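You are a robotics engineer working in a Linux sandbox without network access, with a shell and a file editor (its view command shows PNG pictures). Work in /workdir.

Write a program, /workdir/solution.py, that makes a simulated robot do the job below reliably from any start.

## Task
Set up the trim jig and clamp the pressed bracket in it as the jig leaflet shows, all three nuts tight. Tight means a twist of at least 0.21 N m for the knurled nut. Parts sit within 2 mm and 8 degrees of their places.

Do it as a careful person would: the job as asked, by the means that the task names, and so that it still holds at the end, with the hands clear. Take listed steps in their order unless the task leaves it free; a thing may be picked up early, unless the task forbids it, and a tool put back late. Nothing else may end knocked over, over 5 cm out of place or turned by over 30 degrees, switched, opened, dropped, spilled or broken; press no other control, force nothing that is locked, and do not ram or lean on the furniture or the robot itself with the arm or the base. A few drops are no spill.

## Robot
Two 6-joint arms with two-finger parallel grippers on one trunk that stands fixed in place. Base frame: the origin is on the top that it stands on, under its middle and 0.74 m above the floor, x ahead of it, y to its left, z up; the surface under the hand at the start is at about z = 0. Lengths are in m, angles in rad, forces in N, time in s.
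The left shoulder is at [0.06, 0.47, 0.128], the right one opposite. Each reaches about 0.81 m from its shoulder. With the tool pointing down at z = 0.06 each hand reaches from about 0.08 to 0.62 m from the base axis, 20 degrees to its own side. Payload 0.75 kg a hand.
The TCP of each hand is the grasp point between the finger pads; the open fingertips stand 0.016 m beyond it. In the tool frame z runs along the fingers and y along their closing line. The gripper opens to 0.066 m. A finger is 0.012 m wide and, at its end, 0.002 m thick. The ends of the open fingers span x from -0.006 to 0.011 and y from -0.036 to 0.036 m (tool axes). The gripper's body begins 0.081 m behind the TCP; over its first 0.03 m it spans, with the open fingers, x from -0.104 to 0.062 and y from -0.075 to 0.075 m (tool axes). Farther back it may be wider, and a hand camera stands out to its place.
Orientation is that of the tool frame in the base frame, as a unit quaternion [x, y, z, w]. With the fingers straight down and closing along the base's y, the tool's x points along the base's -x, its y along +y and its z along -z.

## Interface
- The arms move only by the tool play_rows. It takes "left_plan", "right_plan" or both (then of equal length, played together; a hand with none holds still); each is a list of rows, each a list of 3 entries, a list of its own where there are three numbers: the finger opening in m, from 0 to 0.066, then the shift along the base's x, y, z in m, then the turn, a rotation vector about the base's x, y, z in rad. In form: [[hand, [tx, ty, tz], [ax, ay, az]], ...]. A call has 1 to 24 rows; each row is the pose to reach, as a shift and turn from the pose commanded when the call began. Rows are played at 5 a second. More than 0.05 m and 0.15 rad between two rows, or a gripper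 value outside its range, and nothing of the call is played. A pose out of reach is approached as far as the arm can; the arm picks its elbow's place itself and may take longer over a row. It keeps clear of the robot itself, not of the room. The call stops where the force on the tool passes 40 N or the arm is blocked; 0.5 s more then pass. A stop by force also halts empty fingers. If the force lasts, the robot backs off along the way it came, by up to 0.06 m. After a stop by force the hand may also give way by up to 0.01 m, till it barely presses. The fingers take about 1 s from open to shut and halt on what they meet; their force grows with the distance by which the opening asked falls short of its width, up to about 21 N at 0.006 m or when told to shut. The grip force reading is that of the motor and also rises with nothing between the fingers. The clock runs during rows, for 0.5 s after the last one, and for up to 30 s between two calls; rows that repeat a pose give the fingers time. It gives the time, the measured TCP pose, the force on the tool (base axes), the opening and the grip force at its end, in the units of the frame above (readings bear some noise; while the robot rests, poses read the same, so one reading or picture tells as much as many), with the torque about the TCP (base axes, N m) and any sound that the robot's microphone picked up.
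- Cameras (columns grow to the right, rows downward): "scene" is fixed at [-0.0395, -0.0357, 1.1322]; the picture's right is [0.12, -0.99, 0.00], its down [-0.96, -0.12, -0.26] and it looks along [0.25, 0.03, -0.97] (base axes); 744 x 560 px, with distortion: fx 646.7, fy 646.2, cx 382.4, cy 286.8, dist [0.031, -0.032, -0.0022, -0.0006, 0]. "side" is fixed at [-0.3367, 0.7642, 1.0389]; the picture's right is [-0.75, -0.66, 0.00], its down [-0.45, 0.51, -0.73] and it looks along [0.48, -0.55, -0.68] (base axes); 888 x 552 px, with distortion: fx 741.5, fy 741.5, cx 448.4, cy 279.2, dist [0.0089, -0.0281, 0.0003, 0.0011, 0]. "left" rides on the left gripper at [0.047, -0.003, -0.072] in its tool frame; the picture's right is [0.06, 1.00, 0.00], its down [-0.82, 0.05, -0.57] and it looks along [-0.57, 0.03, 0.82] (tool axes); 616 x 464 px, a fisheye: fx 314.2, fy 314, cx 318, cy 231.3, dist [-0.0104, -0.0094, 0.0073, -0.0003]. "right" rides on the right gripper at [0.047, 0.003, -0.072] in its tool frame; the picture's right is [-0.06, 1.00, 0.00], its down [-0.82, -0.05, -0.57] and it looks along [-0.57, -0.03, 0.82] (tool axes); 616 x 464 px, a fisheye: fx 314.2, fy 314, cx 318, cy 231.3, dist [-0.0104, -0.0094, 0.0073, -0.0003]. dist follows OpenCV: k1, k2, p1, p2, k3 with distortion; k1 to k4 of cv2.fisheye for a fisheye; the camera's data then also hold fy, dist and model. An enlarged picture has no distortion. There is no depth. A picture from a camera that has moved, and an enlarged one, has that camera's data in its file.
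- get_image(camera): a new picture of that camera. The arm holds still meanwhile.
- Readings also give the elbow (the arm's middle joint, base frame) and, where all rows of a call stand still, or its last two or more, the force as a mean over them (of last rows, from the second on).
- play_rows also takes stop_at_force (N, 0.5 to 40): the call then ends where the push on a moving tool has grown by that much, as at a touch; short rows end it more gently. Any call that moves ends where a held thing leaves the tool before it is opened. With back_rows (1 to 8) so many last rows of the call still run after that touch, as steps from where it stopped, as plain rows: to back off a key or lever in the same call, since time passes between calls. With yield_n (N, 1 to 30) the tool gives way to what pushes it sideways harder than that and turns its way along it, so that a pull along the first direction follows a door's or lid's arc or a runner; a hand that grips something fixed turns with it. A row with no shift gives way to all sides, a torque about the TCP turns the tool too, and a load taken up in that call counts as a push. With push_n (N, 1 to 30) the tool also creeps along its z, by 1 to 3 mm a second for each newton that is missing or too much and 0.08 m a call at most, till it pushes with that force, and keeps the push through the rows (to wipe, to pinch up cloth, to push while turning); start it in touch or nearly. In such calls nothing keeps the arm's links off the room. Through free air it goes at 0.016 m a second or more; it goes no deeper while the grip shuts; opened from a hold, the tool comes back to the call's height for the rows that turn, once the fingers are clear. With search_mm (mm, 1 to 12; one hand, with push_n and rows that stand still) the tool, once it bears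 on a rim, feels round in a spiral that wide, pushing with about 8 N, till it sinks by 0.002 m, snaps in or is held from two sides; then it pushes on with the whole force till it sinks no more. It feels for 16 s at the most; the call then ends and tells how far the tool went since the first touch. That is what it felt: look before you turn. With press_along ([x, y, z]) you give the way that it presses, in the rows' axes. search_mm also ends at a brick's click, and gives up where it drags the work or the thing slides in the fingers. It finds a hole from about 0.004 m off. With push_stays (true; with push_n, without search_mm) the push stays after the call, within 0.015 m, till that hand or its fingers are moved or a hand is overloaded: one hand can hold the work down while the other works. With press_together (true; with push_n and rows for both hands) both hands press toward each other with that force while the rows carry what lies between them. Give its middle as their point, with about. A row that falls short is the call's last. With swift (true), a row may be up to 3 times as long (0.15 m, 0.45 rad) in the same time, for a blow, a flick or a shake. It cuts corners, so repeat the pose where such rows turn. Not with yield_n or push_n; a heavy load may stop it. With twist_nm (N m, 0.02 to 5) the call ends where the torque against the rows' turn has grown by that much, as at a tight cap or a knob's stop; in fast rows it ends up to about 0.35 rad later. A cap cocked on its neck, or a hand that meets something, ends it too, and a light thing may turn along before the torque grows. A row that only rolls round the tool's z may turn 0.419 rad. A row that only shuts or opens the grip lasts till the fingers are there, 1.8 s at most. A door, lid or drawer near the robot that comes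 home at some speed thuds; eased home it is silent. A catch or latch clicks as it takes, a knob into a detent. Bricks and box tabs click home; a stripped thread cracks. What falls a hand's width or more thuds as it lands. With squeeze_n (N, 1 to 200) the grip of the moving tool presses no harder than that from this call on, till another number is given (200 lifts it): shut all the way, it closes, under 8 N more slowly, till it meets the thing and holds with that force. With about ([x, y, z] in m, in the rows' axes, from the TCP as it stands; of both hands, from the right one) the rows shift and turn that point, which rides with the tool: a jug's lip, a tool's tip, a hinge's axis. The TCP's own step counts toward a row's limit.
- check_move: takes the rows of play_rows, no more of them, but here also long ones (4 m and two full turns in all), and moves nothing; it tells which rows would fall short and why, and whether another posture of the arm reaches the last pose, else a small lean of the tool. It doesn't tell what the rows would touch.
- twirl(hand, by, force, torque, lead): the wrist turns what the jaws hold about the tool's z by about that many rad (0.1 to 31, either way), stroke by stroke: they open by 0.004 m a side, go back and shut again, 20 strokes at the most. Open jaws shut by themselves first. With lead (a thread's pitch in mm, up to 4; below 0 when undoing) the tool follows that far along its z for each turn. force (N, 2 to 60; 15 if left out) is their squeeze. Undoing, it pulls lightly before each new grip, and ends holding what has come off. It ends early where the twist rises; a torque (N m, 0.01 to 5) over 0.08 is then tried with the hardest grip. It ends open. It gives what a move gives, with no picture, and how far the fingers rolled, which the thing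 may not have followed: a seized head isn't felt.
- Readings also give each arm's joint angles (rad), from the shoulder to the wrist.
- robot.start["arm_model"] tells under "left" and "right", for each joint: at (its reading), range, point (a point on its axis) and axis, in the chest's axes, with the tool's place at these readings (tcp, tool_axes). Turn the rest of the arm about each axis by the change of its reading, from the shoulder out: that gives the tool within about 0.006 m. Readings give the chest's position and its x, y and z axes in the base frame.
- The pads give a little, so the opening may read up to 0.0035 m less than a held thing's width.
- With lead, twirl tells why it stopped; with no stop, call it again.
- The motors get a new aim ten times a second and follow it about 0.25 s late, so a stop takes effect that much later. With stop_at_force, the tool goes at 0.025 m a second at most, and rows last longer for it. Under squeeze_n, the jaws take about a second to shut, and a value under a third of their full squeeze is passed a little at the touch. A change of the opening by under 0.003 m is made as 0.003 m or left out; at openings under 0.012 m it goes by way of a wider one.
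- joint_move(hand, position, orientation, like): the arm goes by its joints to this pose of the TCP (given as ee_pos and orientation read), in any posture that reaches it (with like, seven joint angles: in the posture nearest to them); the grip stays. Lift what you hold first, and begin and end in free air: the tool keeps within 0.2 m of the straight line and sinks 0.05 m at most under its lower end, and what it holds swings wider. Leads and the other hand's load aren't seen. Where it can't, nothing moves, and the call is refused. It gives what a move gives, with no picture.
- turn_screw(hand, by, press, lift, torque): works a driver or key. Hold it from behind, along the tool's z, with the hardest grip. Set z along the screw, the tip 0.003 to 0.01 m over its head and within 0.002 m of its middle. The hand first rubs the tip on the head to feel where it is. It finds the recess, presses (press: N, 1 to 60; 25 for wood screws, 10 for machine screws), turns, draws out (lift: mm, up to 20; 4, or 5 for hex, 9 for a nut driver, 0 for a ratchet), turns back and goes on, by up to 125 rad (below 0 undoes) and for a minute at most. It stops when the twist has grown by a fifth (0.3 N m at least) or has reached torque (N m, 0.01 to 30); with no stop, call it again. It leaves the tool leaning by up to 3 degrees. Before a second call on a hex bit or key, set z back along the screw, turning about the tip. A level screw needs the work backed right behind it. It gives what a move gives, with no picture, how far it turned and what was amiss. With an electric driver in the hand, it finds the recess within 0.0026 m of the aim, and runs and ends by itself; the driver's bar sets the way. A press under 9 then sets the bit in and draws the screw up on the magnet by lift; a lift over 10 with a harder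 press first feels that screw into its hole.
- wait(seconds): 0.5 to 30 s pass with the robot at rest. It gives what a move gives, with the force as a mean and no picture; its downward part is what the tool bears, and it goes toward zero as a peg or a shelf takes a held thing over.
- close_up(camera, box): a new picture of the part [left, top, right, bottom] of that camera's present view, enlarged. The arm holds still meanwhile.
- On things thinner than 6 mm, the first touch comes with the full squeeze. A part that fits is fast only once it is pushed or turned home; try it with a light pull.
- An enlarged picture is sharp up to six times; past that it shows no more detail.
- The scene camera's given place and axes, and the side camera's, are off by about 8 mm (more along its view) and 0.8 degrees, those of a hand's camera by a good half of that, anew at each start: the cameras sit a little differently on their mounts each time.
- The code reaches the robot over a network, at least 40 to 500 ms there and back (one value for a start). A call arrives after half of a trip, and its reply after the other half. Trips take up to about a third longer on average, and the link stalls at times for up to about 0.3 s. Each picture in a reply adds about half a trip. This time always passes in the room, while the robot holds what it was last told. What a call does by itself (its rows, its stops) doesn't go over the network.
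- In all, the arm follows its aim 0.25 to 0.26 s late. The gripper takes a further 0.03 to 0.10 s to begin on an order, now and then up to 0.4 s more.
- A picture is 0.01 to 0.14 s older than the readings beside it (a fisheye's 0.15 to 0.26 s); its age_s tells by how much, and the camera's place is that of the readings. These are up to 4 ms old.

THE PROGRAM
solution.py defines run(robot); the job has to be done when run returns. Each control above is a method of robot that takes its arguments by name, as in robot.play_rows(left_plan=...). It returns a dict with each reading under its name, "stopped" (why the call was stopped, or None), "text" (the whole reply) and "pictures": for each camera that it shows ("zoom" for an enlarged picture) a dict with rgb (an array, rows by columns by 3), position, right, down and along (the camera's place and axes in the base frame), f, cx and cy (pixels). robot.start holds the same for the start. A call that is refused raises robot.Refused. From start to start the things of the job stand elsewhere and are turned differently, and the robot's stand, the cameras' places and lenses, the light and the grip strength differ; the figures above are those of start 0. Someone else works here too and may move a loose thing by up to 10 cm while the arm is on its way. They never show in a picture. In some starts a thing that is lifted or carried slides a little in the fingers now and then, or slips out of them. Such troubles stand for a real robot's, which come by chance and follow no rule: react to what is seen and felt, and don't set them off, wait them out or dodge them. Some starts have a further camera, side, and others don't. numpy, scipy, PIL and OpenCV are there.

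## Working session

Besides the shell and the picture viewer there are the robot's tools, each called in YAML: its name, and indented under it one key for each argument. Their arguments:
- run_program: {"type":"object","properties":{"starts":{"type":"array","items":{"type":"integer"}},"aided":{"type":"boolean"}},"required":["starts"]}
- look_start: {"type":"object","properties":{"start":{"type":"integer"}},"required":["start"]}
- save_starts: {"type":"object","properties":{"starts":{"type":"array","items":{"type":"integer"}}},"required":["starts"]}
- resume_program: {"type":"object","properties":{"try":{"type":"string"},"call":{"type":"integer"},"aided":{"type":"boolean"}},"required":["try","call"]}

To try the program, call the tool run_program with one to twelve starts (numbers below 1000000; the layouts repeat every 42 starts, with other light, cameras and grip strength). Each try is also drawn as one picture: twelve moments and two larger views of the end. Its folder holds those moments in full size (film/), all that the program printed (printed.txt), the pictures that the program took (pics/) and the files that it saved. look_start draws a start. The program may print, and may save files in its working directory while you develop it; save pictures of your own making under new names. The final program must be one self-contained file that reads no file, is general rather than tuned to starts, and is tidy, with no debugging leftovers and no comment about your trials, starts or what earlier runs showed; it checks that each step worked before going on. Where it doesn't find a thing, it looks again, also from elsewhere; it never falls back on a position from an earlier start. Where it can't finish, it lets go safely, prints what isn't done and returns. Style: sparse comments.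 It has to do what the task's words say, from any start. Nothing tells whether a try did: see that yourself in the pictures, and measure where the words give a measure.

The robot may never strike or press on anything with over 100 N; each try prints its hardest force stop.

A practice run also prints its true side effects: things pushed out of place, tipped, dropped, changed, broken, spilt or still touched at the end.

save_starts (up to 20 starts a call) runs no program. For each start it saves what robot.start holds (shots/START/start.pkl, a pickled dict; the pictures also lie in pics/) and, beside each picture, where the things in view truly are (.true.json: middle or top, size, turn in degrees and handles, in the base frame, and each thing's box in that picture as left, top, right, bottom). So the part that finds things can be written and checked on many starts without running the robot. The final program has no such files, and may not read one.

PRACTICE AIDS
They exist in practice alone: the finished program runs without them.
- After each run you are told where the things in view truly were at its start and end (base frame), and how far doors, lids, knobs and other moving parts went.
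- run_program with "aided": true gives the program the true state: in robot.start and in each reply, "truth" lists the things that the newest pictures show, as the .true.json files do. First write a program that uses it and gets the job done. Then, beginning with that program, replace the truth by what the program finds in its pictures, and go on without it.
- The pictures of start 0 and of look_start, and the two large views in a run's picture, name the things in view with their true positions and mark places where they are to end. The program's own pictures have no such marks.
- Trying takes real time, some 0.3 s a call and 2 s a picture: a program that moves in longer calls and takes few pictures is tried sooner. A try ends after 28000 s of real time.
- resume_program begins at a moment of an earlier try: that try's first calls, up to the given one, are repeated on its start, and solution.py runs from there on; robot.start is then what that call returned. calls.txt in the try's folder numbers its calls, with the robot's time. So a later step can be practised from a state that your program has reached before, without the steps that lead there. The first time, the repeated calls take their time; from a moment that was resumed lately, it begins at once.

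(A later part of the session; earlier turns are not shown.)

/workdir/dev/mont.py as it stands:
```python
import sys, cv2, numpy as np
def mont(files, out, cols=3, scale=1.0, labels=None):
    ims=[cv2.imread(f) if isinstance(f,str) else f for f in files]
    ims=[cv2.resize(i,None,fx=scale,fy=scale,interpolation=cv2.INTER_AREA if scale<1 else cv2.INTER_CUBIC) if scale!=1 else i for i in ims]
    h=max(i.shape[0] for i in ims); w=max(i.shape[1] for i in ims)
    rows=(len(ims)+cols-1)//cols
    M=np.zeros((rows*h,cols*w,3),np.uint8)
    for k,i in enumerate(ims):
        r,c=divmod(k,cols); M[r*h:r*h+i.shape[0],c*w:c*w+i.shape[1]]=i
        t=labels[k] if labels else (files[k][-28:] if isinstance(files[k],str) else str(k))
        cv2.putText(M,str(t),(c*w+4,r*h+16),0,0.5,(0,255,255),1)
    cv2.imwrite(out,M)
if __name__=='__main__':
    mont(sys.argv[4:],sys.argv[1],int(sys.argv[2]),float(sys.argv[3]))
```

View /workdir/runs/004_start0/pics/006_zoom.png

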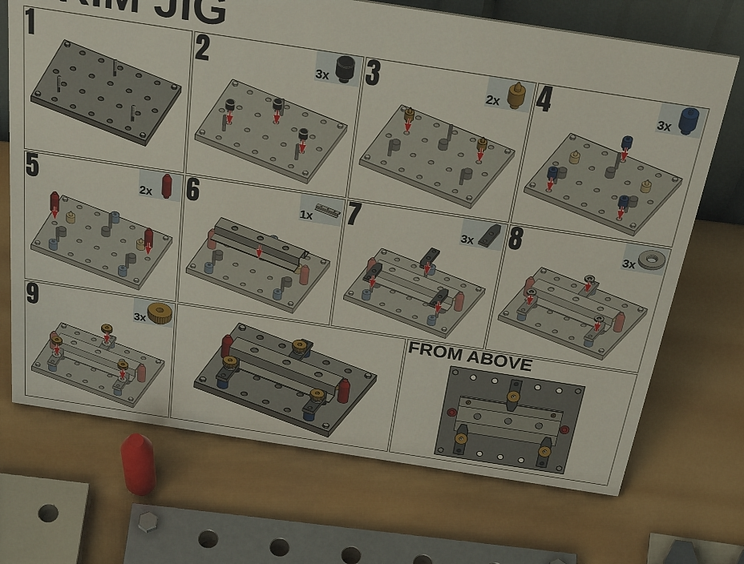

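View /workdir/runs/004_start0/pics/007_zoom.png

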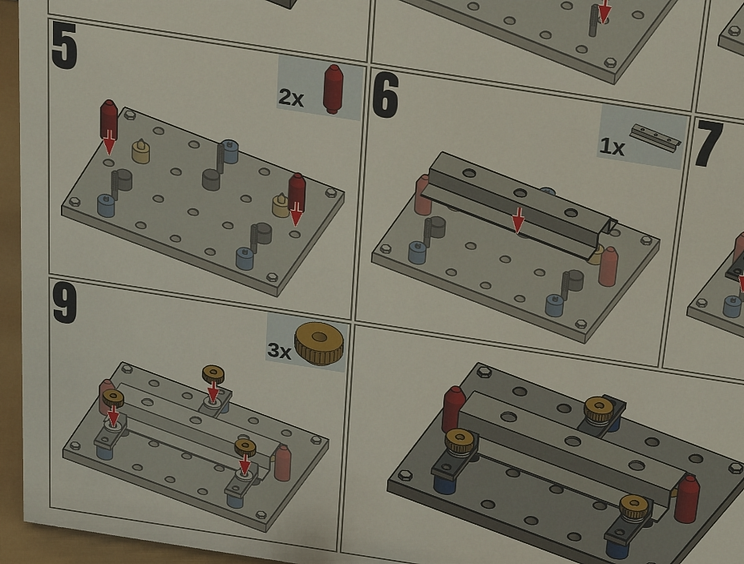

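View /workdir/runs/004_start0/pics/008_zoom.png

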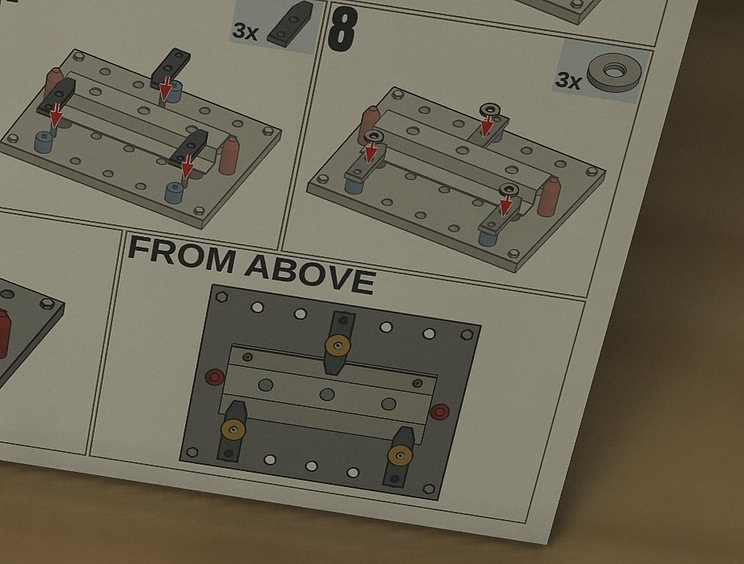

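View /workdir/runs/004_start0/pics/009_zoom.png

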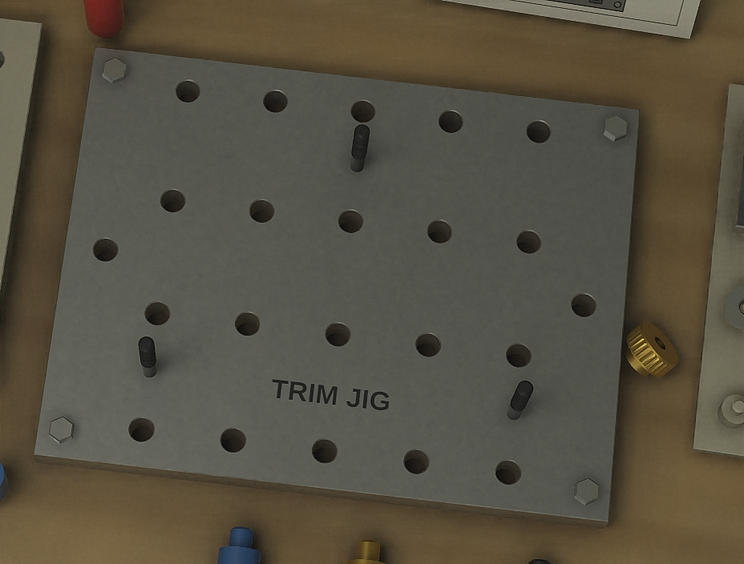

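View /workdir/runs/004_start0/pics/010_zoom.png

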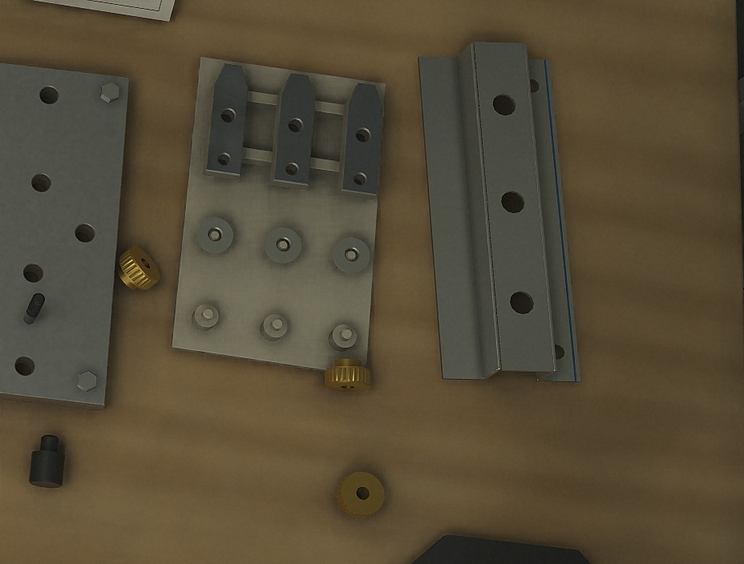

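View /workdir/runs/004_start0/pics/012_zoom.png

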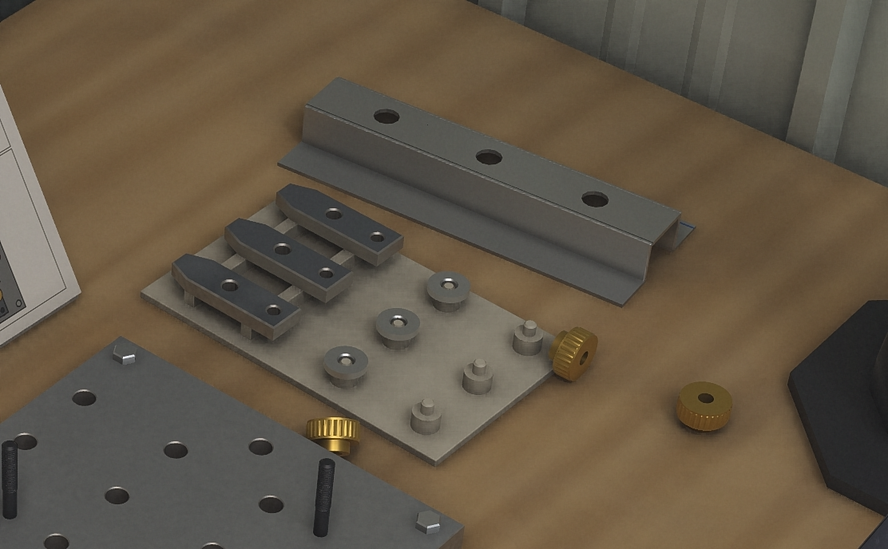

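```bash
cd /workdir; cat > dev/truth.py <<'E'
import json,glob,pickle
def things(s):
    out={}
    for f in sorted(glob.glob(f'/workdir/shots/{s}/pics/*.true.json')):
        for t in json.load(open(f))['things']:
            out[(t['name'],tuple(t['centre'] if 'centre' in t else t.get('top')))]=t
    return list(out.values())
def start(s): return pickle.load(open(f'/workdir/shots/{s}/start.pkl','rb'))
E
cd dev; python3 -c "
from truth import *
import collections, numpy as np
C=collections.defaultdict(list)
for s in range(42):
    T=things(s)
    for t in T: C[t['name']].append((s,t))
for n,l in C.items():
    print(n,len(l),collections.Counter((t['tilt'],t['centre'][2]) for s,t in l).most_common(), set(tuple(t['size']) for s,t in l))
    P=np.array([t['centre'] for s,t in l]); print('   ',P.min(0),P.max(0), set(k for s,t in l for k in t))
for s in range(42):
    d=start(s); print(s,list(d['pictures']),d['pictures']['scene']['position'],d['pictures']['scene']['f'],d['pictures']['scene']['rgb'].shape,d['chest position'],d['left_ee_pos'],d['right_ee_pos'],d['arm_model']['left']['point'][0])
"
```

```text
black rest button 126 [((0, 0.016), 107), ((90, 0.011), 13), ((36, 0.016), 2), ((39, 0.015), 2), ((4, 0.023), 1), ((5, 0.022), 1)] {(0.022, 0.022, 0.032)}
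    [ 0.029 -0.275  0.011] [0.62  0.411 0.023] {'size', 'yaw', 'foot_top_z', 'box', 'tilt', 'name', 'centre'}
brass locating pin 84 [((0, 0.023), 73), ((90, 0.011), 7), ((66, 0.015), 1), ((38, 0.021), 1), ((0, 0.029), 1), ((39, 0.021), 1)] {(0.022, 0.022, 0.046)}
    [-0.011 -0.238  0.011] [0.613 0.388 0.029] {'size', 'yaw', 'foot_top_z', 'box', 'tilt', 'name', 'centre'}
red guide post 84 [((0, 0.036), 74), ((90, 0.028), 3), ((90, 0.01), 3), ((71, 0.018), 1), ((90, 0.029), 1), ((73, 0.017), 1), ((0, 0.043), 1)] {(0.021, 0.021, 0.072)}
    [ 0.07  -0.205  0.01 ] [0.633 0.392 0.043] {'size', 'yaw', 'foot_top_z', 'box', 'tilt', 'name', 'centre'}
blue heel post 126 [((0, 0.02), 108), ((90, 0.011), 12), ((40, 0.018), 1), ((41, 0.018), 1), ((89, 0.011), 1), ((0, 0.027), 1), ((37, 0.018), 1), ((38, 0.018), 1)] {(0.022, 0.022, 0.04)}
    [-0.001 -0.212  0.011] [0.616 0.398 0.027] {'size', 'yaw', 'foot_top_z', 'box', 'tilt', 'name', 'centre'}
pressed seat bracket 42 [((0, 0.015), 42)] {(0.232, 0.092, 0.029)}
    [ 0.225 -0.684  0.015] [ 0.491 -0.43   0.015] {'size', 'yaw', 'foot_top_z', 'box', 'tilt', 'name', 'centre'}
clamp strap 126 [((0, 0.02), 126)] {(0.024, 0.08, 0.01)}
    [ 0.294 -0.557  0.02 ] [ 0.441 -0.237  0.02 ] {'size', 'yaw', 'foot_top_z', 'box', 'tilt', 'name', 'centre'}
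thick washer 84 [((0, 0.017), 83), ((12, 0.019), 1)] {(0.024, 0.024, 0.004)}
    [ 0.212 -0.499  0.017] [ 0.354 -0.238  0.019] {'size', 'yaw', 'foot_top_z', 'box', 'tilt', 'name', 'centre'}
0 ['scene', 'right', 'left', 'side'] [-0.0395 -0.0357  1.1322] 646.7 (560, 744, 3) [-0.0001, 0.0001, 0.1279] [0.2793, 0.0787, 0.2869] [0.2802, -0.2173, 0.323] [0.06, 0.47, -0.048]
1 ['scene', 'right', 'left', 'side'] [ 0.0971 -0.1355  1.2698] 585.9 (560, 744, 3) [-0.0001, -0.0, 0.128] [0.3666, 0.2659, 0.2388] [0.3411, -0.0955, 0.2375] [0.06, 0.47, -0.048]
2 ['scene', 'right', 'left', 'side'] [ 0.0804 -0.2894  1.5304] 761.7 (560, 744, 3) [0.0, -0.0, 0.1282] [0.3456, 0.0786, 0.2366] [0.3223, -0.1467, 0.2382] [0.06, 0.47, -0.048]
3 ['scene', 'right', 'left', 'side'] [-0.1336  0.138   1.4618] 761.7 (560, 744, 3) [0.0, 0.0, 0.1281] [0.2664, 0.1164, 0.2875] [0.3123, -0.1673, 0.2379] [0.06, 0.47, -0.048]
4 ['scene', 'right', 'left', 'side'] [ 0.4957 -0.0938  1.1997] 644.8 (560, 744, 3) [0.0, -0.0001, 0.1282] [0.3463, 0.0737, 0.2375] [0.3183, -0.1542, 0.2389] [0.06, 0.47, -0.048]
5 ['scene', 'right', 'left', 'side'] [ 0.3018 -0.0213  1.2091] 677.3 (560, 744, 3) [-0.0, -0.0, 0.128] [0.3518, 0.0458, 0.2368] [0.3613, -0.3531, 0.2398] [0.06, 0.47, -0.048]
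6 ['scene', 'right', 'left', 'side'] [-0.1282  0.0605  1.0962] 638.2 (560, 744, 3) [-0.0, -0.0001, 0.1281] [0.3229, 0.147, 0.2707] [0.344, -0.0858, 0.2368] [0.06, 0.47, -0.048]
7 ['scene', 'right', 'left', 'side'] [ 0.0551 -0.3352  1.1753] 556.5 (560, 744, 3) [0.0001, 0.0002, 0.1281] [0.308, 0.1748, 0.2393] [0.3276, -0.1354, 0.2384] [0.06, 0.47, -0.048]
8 ['scene', 'right', 'left', 'side'] [ 0.6134 -0.0144  1.1768] 575.0 (560, 744, 3) [-0.0002, -0.0, 0.128] [0.3261, 0.1394, 0.2384] [0.3231, -0.1461, 0.2741] [0.06, 0.47, -0.048]
9 ['scene', 'right', 'left', 'side'] [ 0.0152 -0.0248  1.1631] 589.4 (560, 744, 3) [-0.0002, -0.0, 0.128] [0.3521, 0.0455, 0.2377] [0.3489, -0.2298, 0.2396] [0.06, 0.47, -0.048]
10 ['scene', 'right', 'left', 'side'] [0.3354 0.0037 1.2202] 587.3 (560, 744, 3) [0.0, 0.0001, 0.128] [0.3277, 0.3309, 0.3034] [0.2901, -0.0103, 0.2365] [0.06, 0.47, -0.048]
11 ['scene', 'right', 'left', 'side'] [ 0.4773 -0.0146  1.1857] 631.2 (560, 744, 3) [0.0001, -0.0001, 0.1279] [0.34, 0.0983, 0.2376] [0.3336, -0.1193, 0.2377] [0.06, 0.47, -0.048]
12 ['scene', 'right', 'left', 'side'] [-0.2859  0.5202  0.7318] 761.7 (560, 744, 3) [-0.0001, 0.0001, 0.1281] [0.3486, 0.0657, 0.2368] [0.3145, -0.2766, 0.3392] [0.06, 0.47, -0.048]
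13 ['scene', 'right', 'left', 'side'] [0.524  0.0479 1.1455] 606.5 (560, 744, 3) [0.0, 0.0002, 0.128] [0.3238, 0.1444, 0.2382] [0.2805, -0.074, 0.2886] [0.06, 0.47, -0.048]
14 ['scene', 'right', 'left', 'side'] [-0.1866 -0.438   1.4061] 761.7 (560, 744, 3) [-0.0, 0.0, 0.1282] [0.2808, 0.0734, 0.282] [0.3123, -0.1668, 0.2385] [0.06, 0.47, -0.048]
15 ['scene', 'right', 'left', 'side'] [ 0.3877 -0.0505  1.1944] 638.7 (560, 744, 3) [0.0001, -0.0001, 0.1281] [0.322, 0.1488, 0.2651] [0.3158, -0.1606, 0.2381] [0.06, 0.47, -0.048]
16 ['scene', 'right', 'left', 'side'] [-0.0151 -0.1418  1.1372] 659.4 (560, 744, 3) [0.0001, -0.0, 0.128] [0.3443, 0.0841, 0.2366] [0.396, -0.4704, 0.2329] [0.06, 0.47, -0.048]
17 ['scene', 'right', 'left', 'side'] [-0.014  -0.211   1.1175] 608.5 (560, 744, 3) [0.0, -0.0001, 0.1279] [0.3192, 0.1548, 0.2387] [0.3414, -0.0949, 0.2377] [0.06, 0.47, -0.048]
18 ['scene', 'right', 'left', 'side'] [ 0.0428 -0.1594  1.1373] 613.7 (560, 744, 3) [-0.0002, 0.0001, 0.128] [0.3549, 0.2213, 0.2388] [0.3493, -0.0594, 0.2375] [0.06, 0.47, -0.048]
19 ['scene', 'right', 'left', 'side'] [-0.0958 -0.0027  1.4845] 761.7 (560, 744, 3) [-0.0002, 0.0, 0.128] [0.2901, 0.0116, 0.2361] [0.3377, -0.2466, 0.2388] [0.06, 0.47, -0.048]
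20 ['scene', 'right', 'left', 'side'] [0.4313 0.9046 0.5187] 761.7 (560, 744, 3) [0.0003, 0.0002, 0.1281] [0.3257, 0.1404, 0.2823] [0.3034, -0.1826, 0.286] [0.06, 0.47, -0.048]
21 ['scene', 'right', 'left', 'side'] [ 0.0028 -0.2841  1.1469] 625.3 (560, 744, 3) [-0.0001, 0.0001, 0.1279] [0.2894, 0.0237, 0.2368] [0.3471, -0.2341, 0.2395] [0.06, 0.47, -0.048]
22 ['scene', 'right', 'left', 'side'] [ 0.5297 -0.0289  1.1318] 625.1 (560, 744, 3) [0.0, 0.0002, 0.128] [0.3343, 0.1189, 0.2382] [0.3268, -0.1365, 0.2389] [0.06, 0.47, -0.048]
23 ['scene', 'right', 'left', 'side'] [-1.0000e-04 -4.1550e-01  1.1214e+00] 554.9 (560, 744, 3) [0.0, -0.0, 0.128] [0.2689, 0.1093, 0.2865] [0.338, -0.1062, 0.2643] [0.06, 0.47, -0.048]
24 ['scene', 'right', 'left', 'side'] [-0.2344  0.2304  1.5191] 761.7 (560, 744, 3) [-0.0001, 0.0, 0.1281] [0.3951, 0.4697, 0.204] [0.2562, -0.3735, 0.3445] [0.06, 0.47, -0.048]
25 ['scene', 'right', 'left', 'side'] [ 0.3976 -0.008   1.1969] 630.1 (560, 744, 3) [0.0001, 0.0, 0.128] [0.3375, 0.108, 0.2374] [0.3123, -0.1661, 0.2379] [0.06, 0.47, -0.048]
26 ['scene', 'right', 'left', 'side'] [ 0.5068 -0.1781  1.5187] 630.9 (560, 744, 3) [-0.0001, 0.0, 0.1281] [0.3262, 0.1389, 0.2386] [0.3203, -0.151, 0.2383] [0.06, 0.47, -0.048]
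27 ['scene', 'right', 'left', 'side'] [-0.1166 -0.3416  1.166 ] 611.1 (560, 744, 3) [-0.0, -0.0, 0.1279] [0.3468, 0.2762, 0.239] [0.3961, -0.4705, 0.2338] [0.06, 0.47, -0.048]
28 ['scene', 'right', 'left', 'side'] [-0.0474 -0.2248  1.1061] 592.1 (560, 744, 3) [0.0, 0.0001, 0.128] [0.3503, 0.0525, 0.2367] [0.4088, -0.3668, 0.2389] [0.06, 0.47, -0.048]
29 ['scene', 'right', 'left', 'side'] [ 0.0112 -0.2045  1.2058] 635.5 (560, 744, 3) [0.0001, -0.0, 0.1278] [0.3188, 0.1551, 0.238] [0.339, -0.0992, 0.2631] [0.06, 0.47, -0.048]
30 ['scene', 'right', 'left', 'side'] [ 0.5675 -0.1964  1.1619] 621.0 (560, 744, 3) [0.0001, 0.0, 0.1279] [0.342, 0.0932, 0.2381] [0.3059, -0.1781, 0.2394] [0.06, 0.47, -0.048]
31 ['scene', 'right', 'left', 'side'] [-0.0863 -0.0054  0.6445] 400.9 (560, 744, 3) [-0.0, -0.0, 0.128] [0.323, 0.1451, 0.2377] [0.3293, -0.1304, 0.2382] [0.06, 0.47, -0.048]
32 ['scene', 'right', 'left', 'side'] [ 0.0081 -0.1502  1.0881] 656.8 (560, 744, 3) [-0.0003, -0.0001, 0.1279] [0.3504, 0.0525, 0.2375] [0.3961, -0.4694, 0.2361] [0.06, 0.47, -0.048]
33 ['scene', 'right', 'left', 'side'] [ 0.509  -0.0947  1.5522] 761.7 (560, 744, 3) [0.0001, -0.0, 0.1281] [0.2834, 0.0608, 0.2825] [0.2871, -0.2073, 0.3016] [0.06, 0.47, -0.048]
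34 ['scene', 'right', 'left', 'side'] [-1.6940e-01  1.0000e-03  1.1929e+00] 561.4 (560, 744, 3) [-0.0, -0.0, 0.1279] [0.3959, 0.4696, 0.2041] [0.2508, -0.335, 0.3701] [0.06, 0.47, -0.048]
35 ['scene', 'right', 'left', 'side'] [-0.0563  0.0866  1.183 ] 535.8 (560, 744, 3) [-0.0002, 0.0, 0.1279] [0.2735, 0.0977, 0.2883] [0.3036, -0.1825, 0.2386] [0.06, 0.47, -0.048]
36 ['scene', 'right', 'left', 'side'] [-0.0408 -0.0411  1.1667] 675.0 (560, 744, 3) [-0.0001, 0.0001, 0.1279] [0.3046, 0.1809, 0.2391] [0.3352, -0.1142, 0.2383] [0.06, 0.47, -0.048]
37 ['scene', 'right', 'left', 'side'] [-0.0845 -0.1561  1.2005] 682.6 (560, 744, 3) [0.0, -0.0, 0.128] [0.3466, 0.0753, 0.2367] [0.2836, -0.2131, 0.324] [0.06, 0.47, -0.048]
38 ['scene', 'right', 'left', 'side'] [0.0303 0.0711 1.1258] 670.6 (560, 744, 3) [-0.0001, 0.0001, 0.128] [0.2821, 0.071, 0.2791] [0.3129, -0.2779, 0.3323] [0.06, 0.47, -0.048]
39 ['scene', 'right', 'left', 'side'] [ 0.0101 -0.1245  1.1831] 708.2 (560, 744, 3) [0.0001, 0.0002, 0.1279] [0.2887, 0.0288, 0.2369] [0.2724, -0.3181, 0.3618] [0.06, 0.47, -0.048]
40 ['scene', 'right', 'left', 'side'] [-0.1078  0.0378  1.1356] 672.2 (560, 744, 3) [-0.0001, -0.0002, 0.128] [0.3503, 0.0546, 0.2364] [0.2892, -0.2043, 0.2856] [0.06, 0.47, -0.048]
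41 ['scene', 'right', 'left', 'side'] [ 0.2587 -0.1938  1.5293] 761.7 (560, 744, 3) [-0.0, -0.0002, 0.128] [0.3138, 0.1646, 0.2386] [0.3251, -0.1419, 0.2379] [0.06, 0.47, -0.048]
```

```bash
cd /workdir; python3 dev/mont.py v/m1.png 3 0.85 shots/{7,8,9,10,11,12,13,14,15}/pics/000_scene.png; python3 dev/mont.py v/m2.png 3 0.85 shots/{16,17,19,20,23,24,26,31,34}/pics/000_scene.png
cd dev; python3 -c "
from truth import *
import numpy as np
for s in range(42):
    T=things(s)
    print(s, [(t['name'].split()[0],t['centre'],t['tilt'],t['yaw']) for t in T if (t['tilt']!=0 or t['foot_top_z'][0]>0.001) and 'strap' not in t['name'] and not ('washer' in t['name'] and t['tilt']==0)], [(t['centre'][:2],t['yaw']) for t in T if 'bracket' in t['name']])
for s in range(42,60):
    d=start(s); print(s,d['pictures']['scene']['position'],d['pictures']['scene']['f'],[(t['centre'][:2],t['yaw']) for t in things(s) if 'bracket' in t['name']])
"
```

```text
0 [('black', [0.18, -0.167, 0.011], 90, 89.0), ('brass', [0.172, -0.079, 0.011], 90, 92.0), ('blue', [0.175, -0.012, 0.011], 90, -89.0)] [([0.388, -0.46], -175.0)]
1 [] [([0.414, -0.508], 22.0)]
2 [('black', [0.18, -0.121, 0.011], 90, -88.0)] [([0.328, -0.485], 147.0)]
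3 [('red', [0.402, 0.092, 0.028], 90, -5.0), ('red', [0.367, 0.328, 0.01], 90, -180.0)] [([0.352, -0.485], 29.0)]
4 [('blue', [0.493, 0.089, 0.011], 90, -90.0), ('blue', [0.5, 0.187, 0.011], 90, -87.0)] [([0.433, -0.483], -12.0)]
5 [('black', [0.49, 0.038, 0.011], 90, 89.0)] [([0.354, -0.498], 54.0)]
6 [('black', [0.373, 0.115, 0.016], 36, 124.0), ('blue', [0.322, 0.114, 0.018], 40, -171.0)] [([0.324, -0.43], -2.0)]
7 [('black', [0.519, 0.273, 0.011], 90, -87.0), ('black', [0.182, -0.092, 0.011], 90, 90.0), ('red', [0.486, 0.092, 0.018], 71, -103.0)] [([0.355, -0.503], 122.0)]
8 [('black', [0.242, 0.178, 0.023], 4, -169.0), ('brass', [0.479, 0.096, 0.015], 66, 103.0)] [([0.435, -0.497], -118.0)]
9 [('black', [0.213, 0.191, 0.011], 90, 87.0), ('brass', [0.353, 0.068, 0.021], 38, 111.0)] [([0.356, -0.553], 26.0)]
10 [('black', [0.132, 0.043, 0.011], 90, 90.0), ('blue', [0.374, 0.115, 0.018], 41, 151.0), ('blue', [0.444, 0.054, 0.011], 90, 88.0)] [([0.356, -0.502], 15.0)]
11 [] [([0.452, -0.47], -162.0)]
12 [] [([0.409, -0.602], -34.0)]
13 [] [([0.431, -0.48], -179.0)]
14 [('thick', [0.352, -0.357, 0.019], 12, -91.0)] [([0.276, -0.594], 23.0)]
15 [('blue', [0.384, 0.114, 0.011], 90, 102.0)] [([0.426, -0.487], 1.0)]
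16 [('blue', [0.498, -0.029, 0.011], 89, -95.0)] [([0.282, -0.521], -6.0)]
17 [] [([0.365, -0.438], 0.0)]
18 [] [([0.35, -0.433], -3.0)]
19 [('brass', [0.428, 0.28, 0.011], 90, -180.0), ('brass', [0.303, -0.1, 0.029], 0, -11.0)] [([0.336, -0.571], 173.0)]
20 [] [([0.418, -0.482], 27.0)]
21 [('brass', [0.174, -0.03, 0.011], 90, 89.0)] [([0.364, -0.558], -87.0)]
22 [('black', [0.2, 0.066, 0.015], 39, 153.0), ('blue', [0.194, 0.327, 0.011], 90, -158.0), ('blue', [0.222, 0.266, 0.011], 90, -21.0)] [([0.357, -0.54], 0.0)]
23 [('brass', [0.173, 0.085, 0.011], 90, -92.0), ('brass', [0.371, 0.112, 0.021], 39, -9.0)] [([0.35, -0.497], -168.0)]
24 [('black', [0.269, 0.016, 0.015], 39, -9.0), ('blue', [0.382, 0.108, 0.027], 0, 109.0)] [([0.301, -0.651], -4.0)]
25 [('black', [0.488, -0.015, 0.011], 90, -90.0), ('blue', [0.199, -0.042, 0.011], 90, 77.0)] [([0.449, -0.438], 4.0)]
26 [('red', [0.355, 0.136, 0.029], 90, -178.0), ('blue', [0.207, 0.275, 0.011], 90, -91.0), ('blue', [0.493, -0.044, 0.011], 90, -88.0)] [([0.476, -0.467], -169.0)]
27 [('black', [0.314, 0.115, 0.016], 36, -30.0), ('black', [0.137, 0.142, 0.011], 90, 177.0), ('brass', [0.187, 0.328, 0.011], 90, 180.0)] [([0.256, -0.491], -146.0)]
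28 [] [([0.29, -0.596], -35.0)]
29 [] [([0.428, -0.506], -180.0)]
30 [('black', [0.486, 0.044, 0.011], 90, -88.0)] [([0.317, -0.571], -141.0)]
31 [('black', [0.382, 0.293, 0.022], 5, -176.0), ('red', [0.29, 0.093, 0.028], 90, -179.0), ('red', [0.488, 0.18, 0.01], 90, -41.0)] [([0.418, -0.479], -175.0)]
32 [('black', [0.49, -0.114, 0.011], 90, -90.0)] [([0.244, -0.567], -1.0)]
33 [('blue', [0.445, -0.172, 0.011], 90, 87.0)] [([0.491, -0.575], 171.0)]
34 [('red', [0.487, -0.205, 0.017], 73, 156.0)] [([0.225, -0.684], 171.0)]
35 [('blue', [0.179, 0.081, 0.011], 90, 87.0)] [([0.406, -0.494], 133.0)]
36 [] [([0.431, -0.492], -154.0)]
37 [('red', [0.382, 0.162, 0.043], 0, -73.0)] [([0.454, -0.57], -168.0)]
38 [('black', [0.181, -0.275, 0.011], 90, 90.0), ('brass', [0.177, -0.024, 0.011], 90, -89.0)] [([0.268, -0.606], -16.0)]
39 [('blue', [0.283, 0.116, 0.018], 37, 155.0)] [([0.298, -0.494], -143.0)]
40 [('red', [0.278, 0.088, 0.028], 90, 11.0)] [([0.481, -0.478], -17.0)]
41 [('black', [0.495, 0.26, 0.011], 90, -91.0), ('brass', [0.209, 0.181, 0.011], 90, 89.0), ('red', [0.174, 0.041, 0.01], 90, -90.0), ('blue', [0.26, 0.116, 0.018], 38, -175.0)] [([0.398, -0.509], -127.0)]
42 [-0.0962  0.0722  1.1014] 730.7 [([0.388, -0.46], -175.0)]
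43 [-0.0503 -0.1905  1.2437] 590.2 [([0.414, -0.508], 22.0)]
44 [ 0.1138 -0.2343  1.5407] 761.7 [([0.328, -0.485], 147.0)]
45 [-0.1584 -0.2136  1.4722] 761.7 [([0.352, -0.485], 29.0)]
46 [ 0.0227 -0.4644  1.1535] 682.1 [([0.433, -0.484], -12.0)]
47 [-0.1102  0.1014  1.1276] 761.7 [([0.354, -0.498], 54.0)]
48 [ 0.3889 -0.1652  1.5039] 626.1 [([0.323, -0.43], -2.0)]
49 [ 0.0122 -0.382   1.1541] 561.7 [([0.355, -0.503], 122.0)]
50 [0.42   0.0874 1.56  ] 742.0 [([0.435, -0.497], -118.0)]
51 [ 0.491  -0.2246  1.1633] 516.7 [([0.356, -0.553], 26.0)]
52 [-0.2065  0.0651  1.1569] 656.3 [([0.356, -0.502], 15.0)]
53 [ 0.0393 -0.2674  1.1594] 622.0 [([0.452, -0.47], -162.0)]
54 [-0.0543 -0.4638  1.1608] 599.2 [([0.409, -0.602], -34.0)]
55 [ 0.5986 -0.0606  1.1308] 622.3 [([0.431, -0.48], -179.0)]
56 [ 0.0068 -0.369   1.1099] 594.0 [([0.276, -0.594], 23.0)]
57 [ 0.4359 -0.0641  1.5415] 761.7 [([0.426, -0.487], 1.0)]
58 [-0.0084 -0.2478  1.1289] 615.6 [([0.282, -0.521], -6.0)]
59 [-0.2125 -0.1602  1.424 ] 761.7 [([0.365, -0.438], 0.0)]
```

View /workdir/v/m2.png

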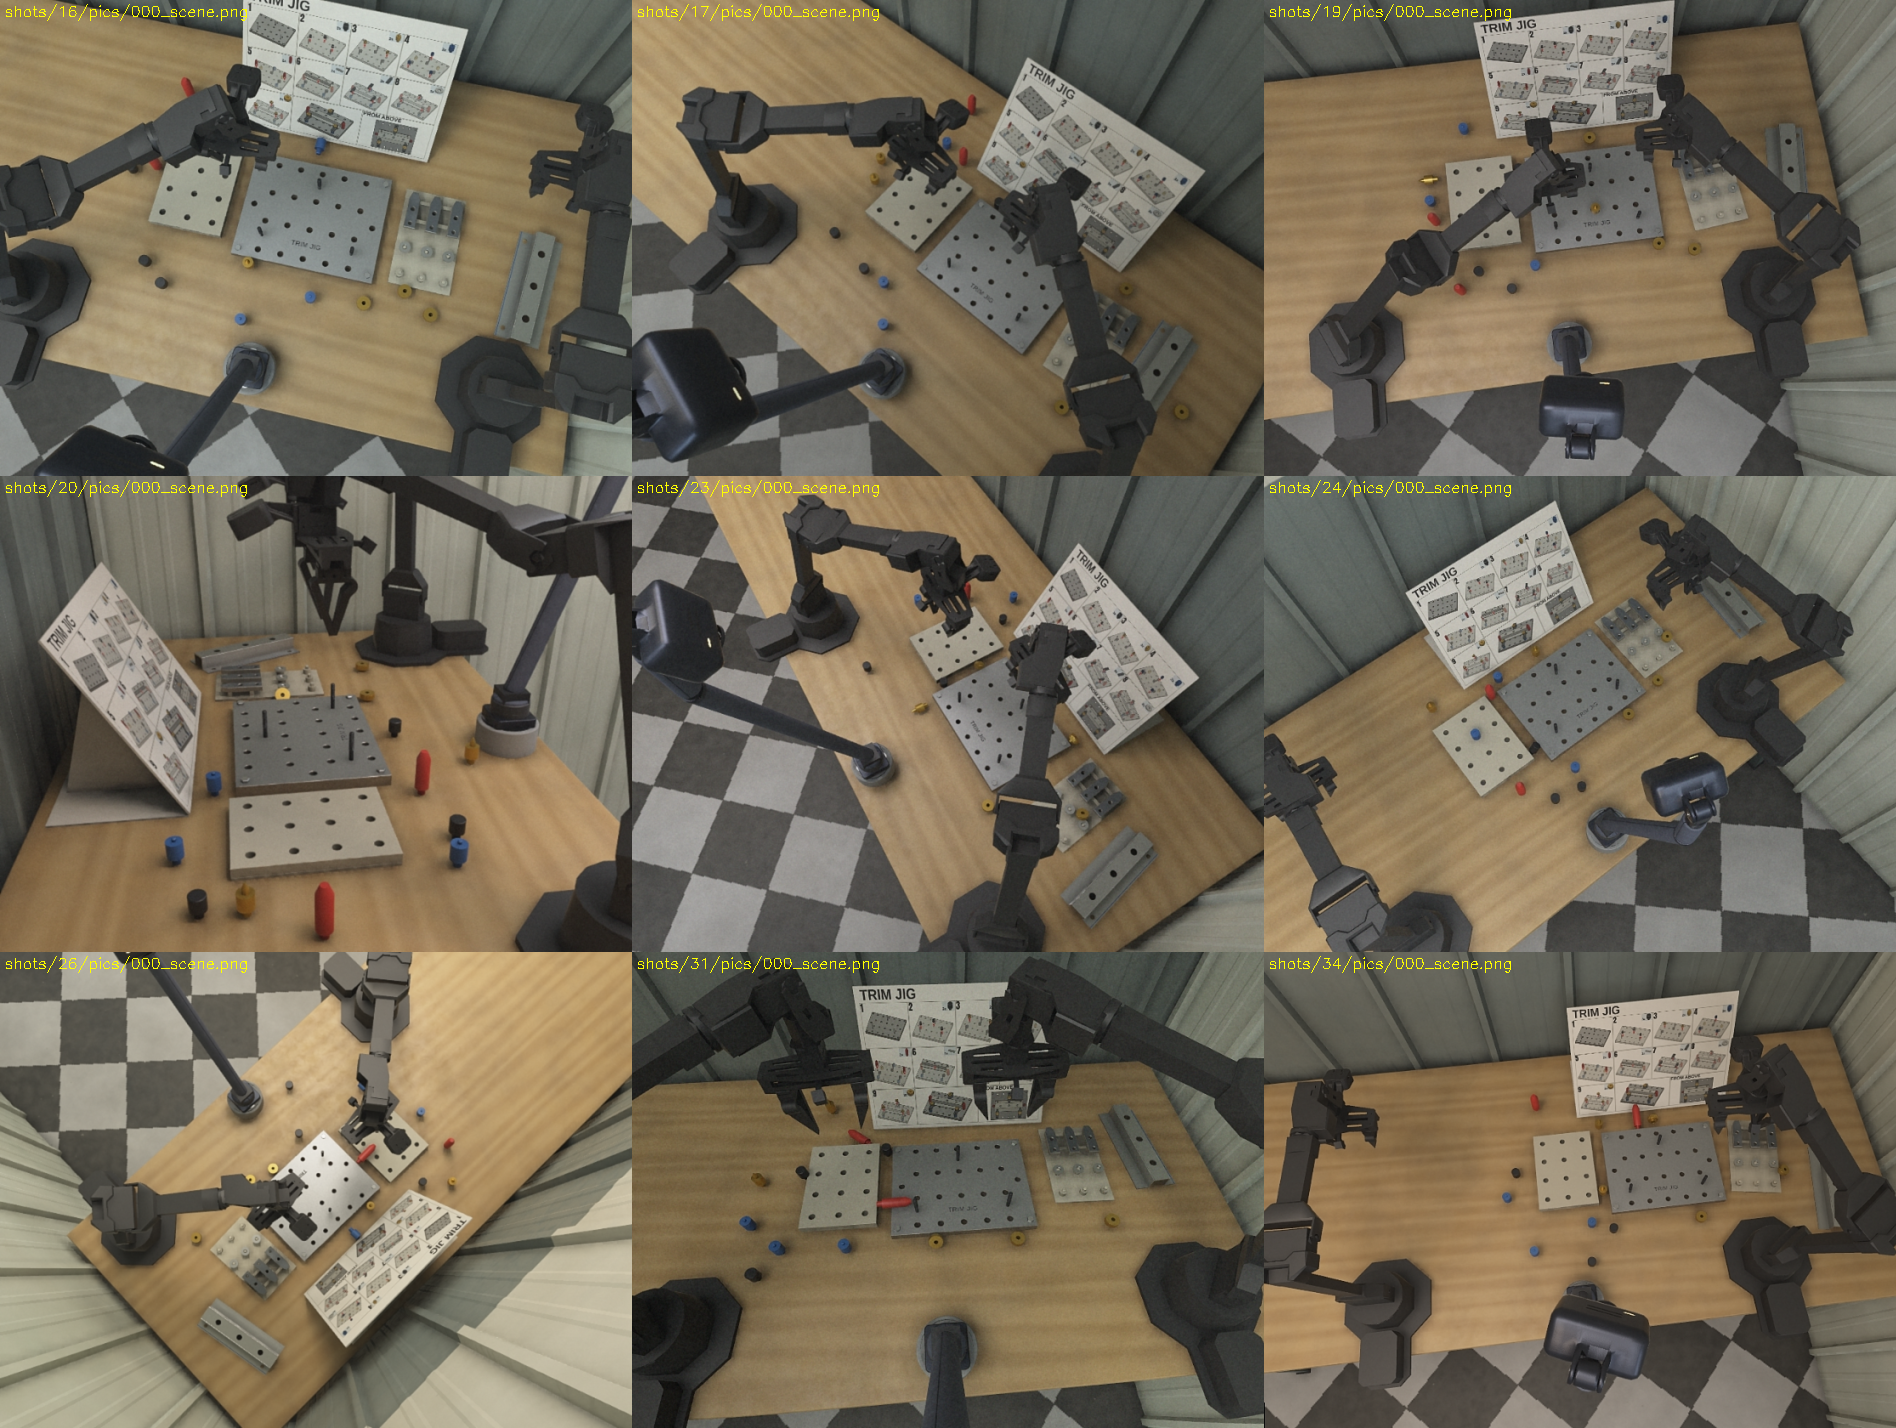

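```bash
cd /workdir; cat > solution.py <<'E'
import numpy as np, time
def proj(p,P):
    d=np.array(P)-p['position']; x,y,z=d@p['right'],d@p['down'],d@p['along']
    return p['cx']+p['f']*x/z,p['cy']+p['f']*y/z
def run(robot):
    p=robot.start['pictures']['scene']
    print(robot.start['truth'])
    t0=time.time()
    for u,v in ((231,503),(288,500),(381,510),(205,440),(497,350),(332,256),(425,240),(312,345),(330,235)):
        r=robot.close_up(camera='scene',box=[u-62,v-47,u+62,v+47])
        print(time.time()-t0,r['text'],len(r['truth']) if 'truth' in r else None)
        print([t['name'] for t in r['truth']] if isinstance(r['truth'],list) else r['truth'])
E
```

```text
(no output)
```

run_program:
  starts: [20]
  aided: true

```text
start 20: the program ran to its end; ended at 3 s after 9 calls; force stops 0; side effects: none; picture: runs/005_start20/film.png
truly, at the start (base frame, m): black rest button middle [0.497, 0.341, 0.016], turned -80.0 degrees; black rest button middle [0.177, -0.054, 0.016], turned 151.0 degrees; black rest button middle [0.165, 0.242, 0.016], turned -66.0 degrees; brass locating pin middle [0.444, 0.346, 0.023], turned -90.0 degrees; brass locating pin middle [0.078, 0.053, 0.023], turned -23.0 degrees; red guide post middle [0.181, 0.13, 0.036], turned 148.0 degrees; red guide post middle [0.362, 0.392, 0.036], turned 126.0 degrees; blue heel post middle [0.181, 0.297, 0.02], turned -85.0 degrees; blue heel post middle [0.482, 0.09, 0.02], turned -67.0 degrees; blue heel post middle [0.528, 0.242, 0.02], turned -74.0 degrees; pressed seat bracket middle [0.418, -0.482, 0.015], turned 27.0 degrees; clamp strap middle [0.433, -0.262, 0.02], turned -90.0 degrees; thick washer middle [0.351, -0.262, 0.017], turned -90.0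 degrees; clamp strap middle [0.433, -0.308, 0.02], turned -90.0 degrees; thick washer middle [0.351, -0.308, 0.017], turned -90.0 degrees; clamp strap middle [0.432, -0.354, 0.02], turned -90.0 degrees
truly, at the end (base frame, m): black rest button middle [0.497, 0.341, 0.016], turned -80.0 degrees; black rest button middle [0.177, -0.054, 0.016], turned 151.0 degrees; black rest button middle [0.165, 0.242, 0.016], turned -66.0 degrees; brass locating pin middle [0.444, 0.346, 0.023], turned -90.0 degrees; brass locating pin middle [0.078, 0.053, 0.023], turned -23.0 degrees; red guide post middle [0.181, 0.13, 0.036], turned 148.0 degrees; red guide post middle [0.362, 0.392, 0.036], turned 126.0 degrees; blue heel post middle [0.181, 0.297, 0.02], turned -85.0 degrees; blue heel post middle [0.482, 0.09, 0.02], turned -67.0 degrees; blue heel post middle [0.528, 0.242, 0.02], turned -74.0 degrees; pressed seat bracket middle [0.418, -0.482, 0.015], turned 27.0 degrees; clamp strap middle [0.433, -0.262, 0.02], turned -90.0 degrees; thick washer middle [0.351, -0.262, 0.017], turned -90.0 degrees; clamp strap middle [0.433, -0.308, 0.02], turned -90.0 degrees; thick washer middle [0.351, -0.308, 0.017], turned -90.0 degrees; clamp strap middle [0.432, -0.354, 0.02], turned -90.0 degrees
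n 16
['black rest button', 'black rest button', 'black rest button', 'brass locating pin', 'brass locating pin', 'red guide post', 'red guide post', 'blue heel post', 'blue heel post', 'blue heel post', 'pressed seat bracket', 'clamp strap', 'thick washer', 'clamp strap', 'thick washer', 'clamp strap']
3.605175733566284 6.00 times; it has an f, cx and cy of its own 16
['black rest button', 'black rest button', 'black rest button', 'brass locating pin', 'brass locating pin', 'red guide post', 'red guide post', 'blue heel post', 'blue heel post', 'blue heel post', 'pressed seat bracket', 'clamp strap', 'thick washer', 'clamp strap', 'thick washer', 'clamp strap']
4.551739692687988 6.00 times; it has an f, cx and cy of its own 16
['black rest button', 'black rest button', 'black rest button', 'brass locating pin', 'brass locating pin', 'red guide post', 'red guide post', 'blue heel post', 'blue heel post', 'blue heel post', 'pressed seat bracket', 'clamp strap', 'thick washer', 'clamp strap', 'thick washer', 'clamp strap']
5.539609432220459 6.00 times; it has an f, cx and cy of its own 16
['black rest button', 'black rest button', 'black rest button', 'brass locating pin', 'brass locating pin', 'red guide post', 'red guide post', 'blue heel post', 'blue heel post', 'blue heel post', 'pressed seat bracket', 'clamp strap', 'thick washer', 'clamp strap', 'thick washer', 'clamp strap']
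6.414605140686035 6.00 times; it has an f, cx and cy of its own 16
['black rest button', 'black rest button', 'black rest button', 'brass locating pin', 'brass locating pin', 'red guide post', 'red guide post', 'blue heel post', 'blue heel post', 'blue heel post', 'pressed seat bracket', 'clamp strap', 'thick washer', 'clamp strap', 'thick washer', 'clamp strap']
7.225453615188599 6.00 times; it has an f, cx and cy of its own 16
['black rest button', 'black rest button', 'black rest button', 'brass locating pin', 'brass locating pin', 'red guide post', 'red guide post', 'blue heel post', 'blue heel post', 'blue heel post', 'pressed seat bracket', 'clamp strap', 'thick washer', 'clamp strap', 'thick washer', 'clamp strap']
8.020090579986572 6.01 times; it has an f, cx and cy of its own 16
['black rest button', 'black rest button', 'black rest button', 'brass locating pin', 'brass locating pin', 'red guide post', 'red guide post', 'blue heel post', 'blue heel post', 'blue heel post', 'pressed seat bracket', 'clamp strap', 'thick washer', 'clamp strap', 'thick washer', 'clamp strap']
```

```bash
cd /workdir; d=$(ls -d runs/* | tail -1); python3 dev/mont.py v/m1.png 3 0.85 $d/pics/*zoom.png
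```

```text
(no output)
```

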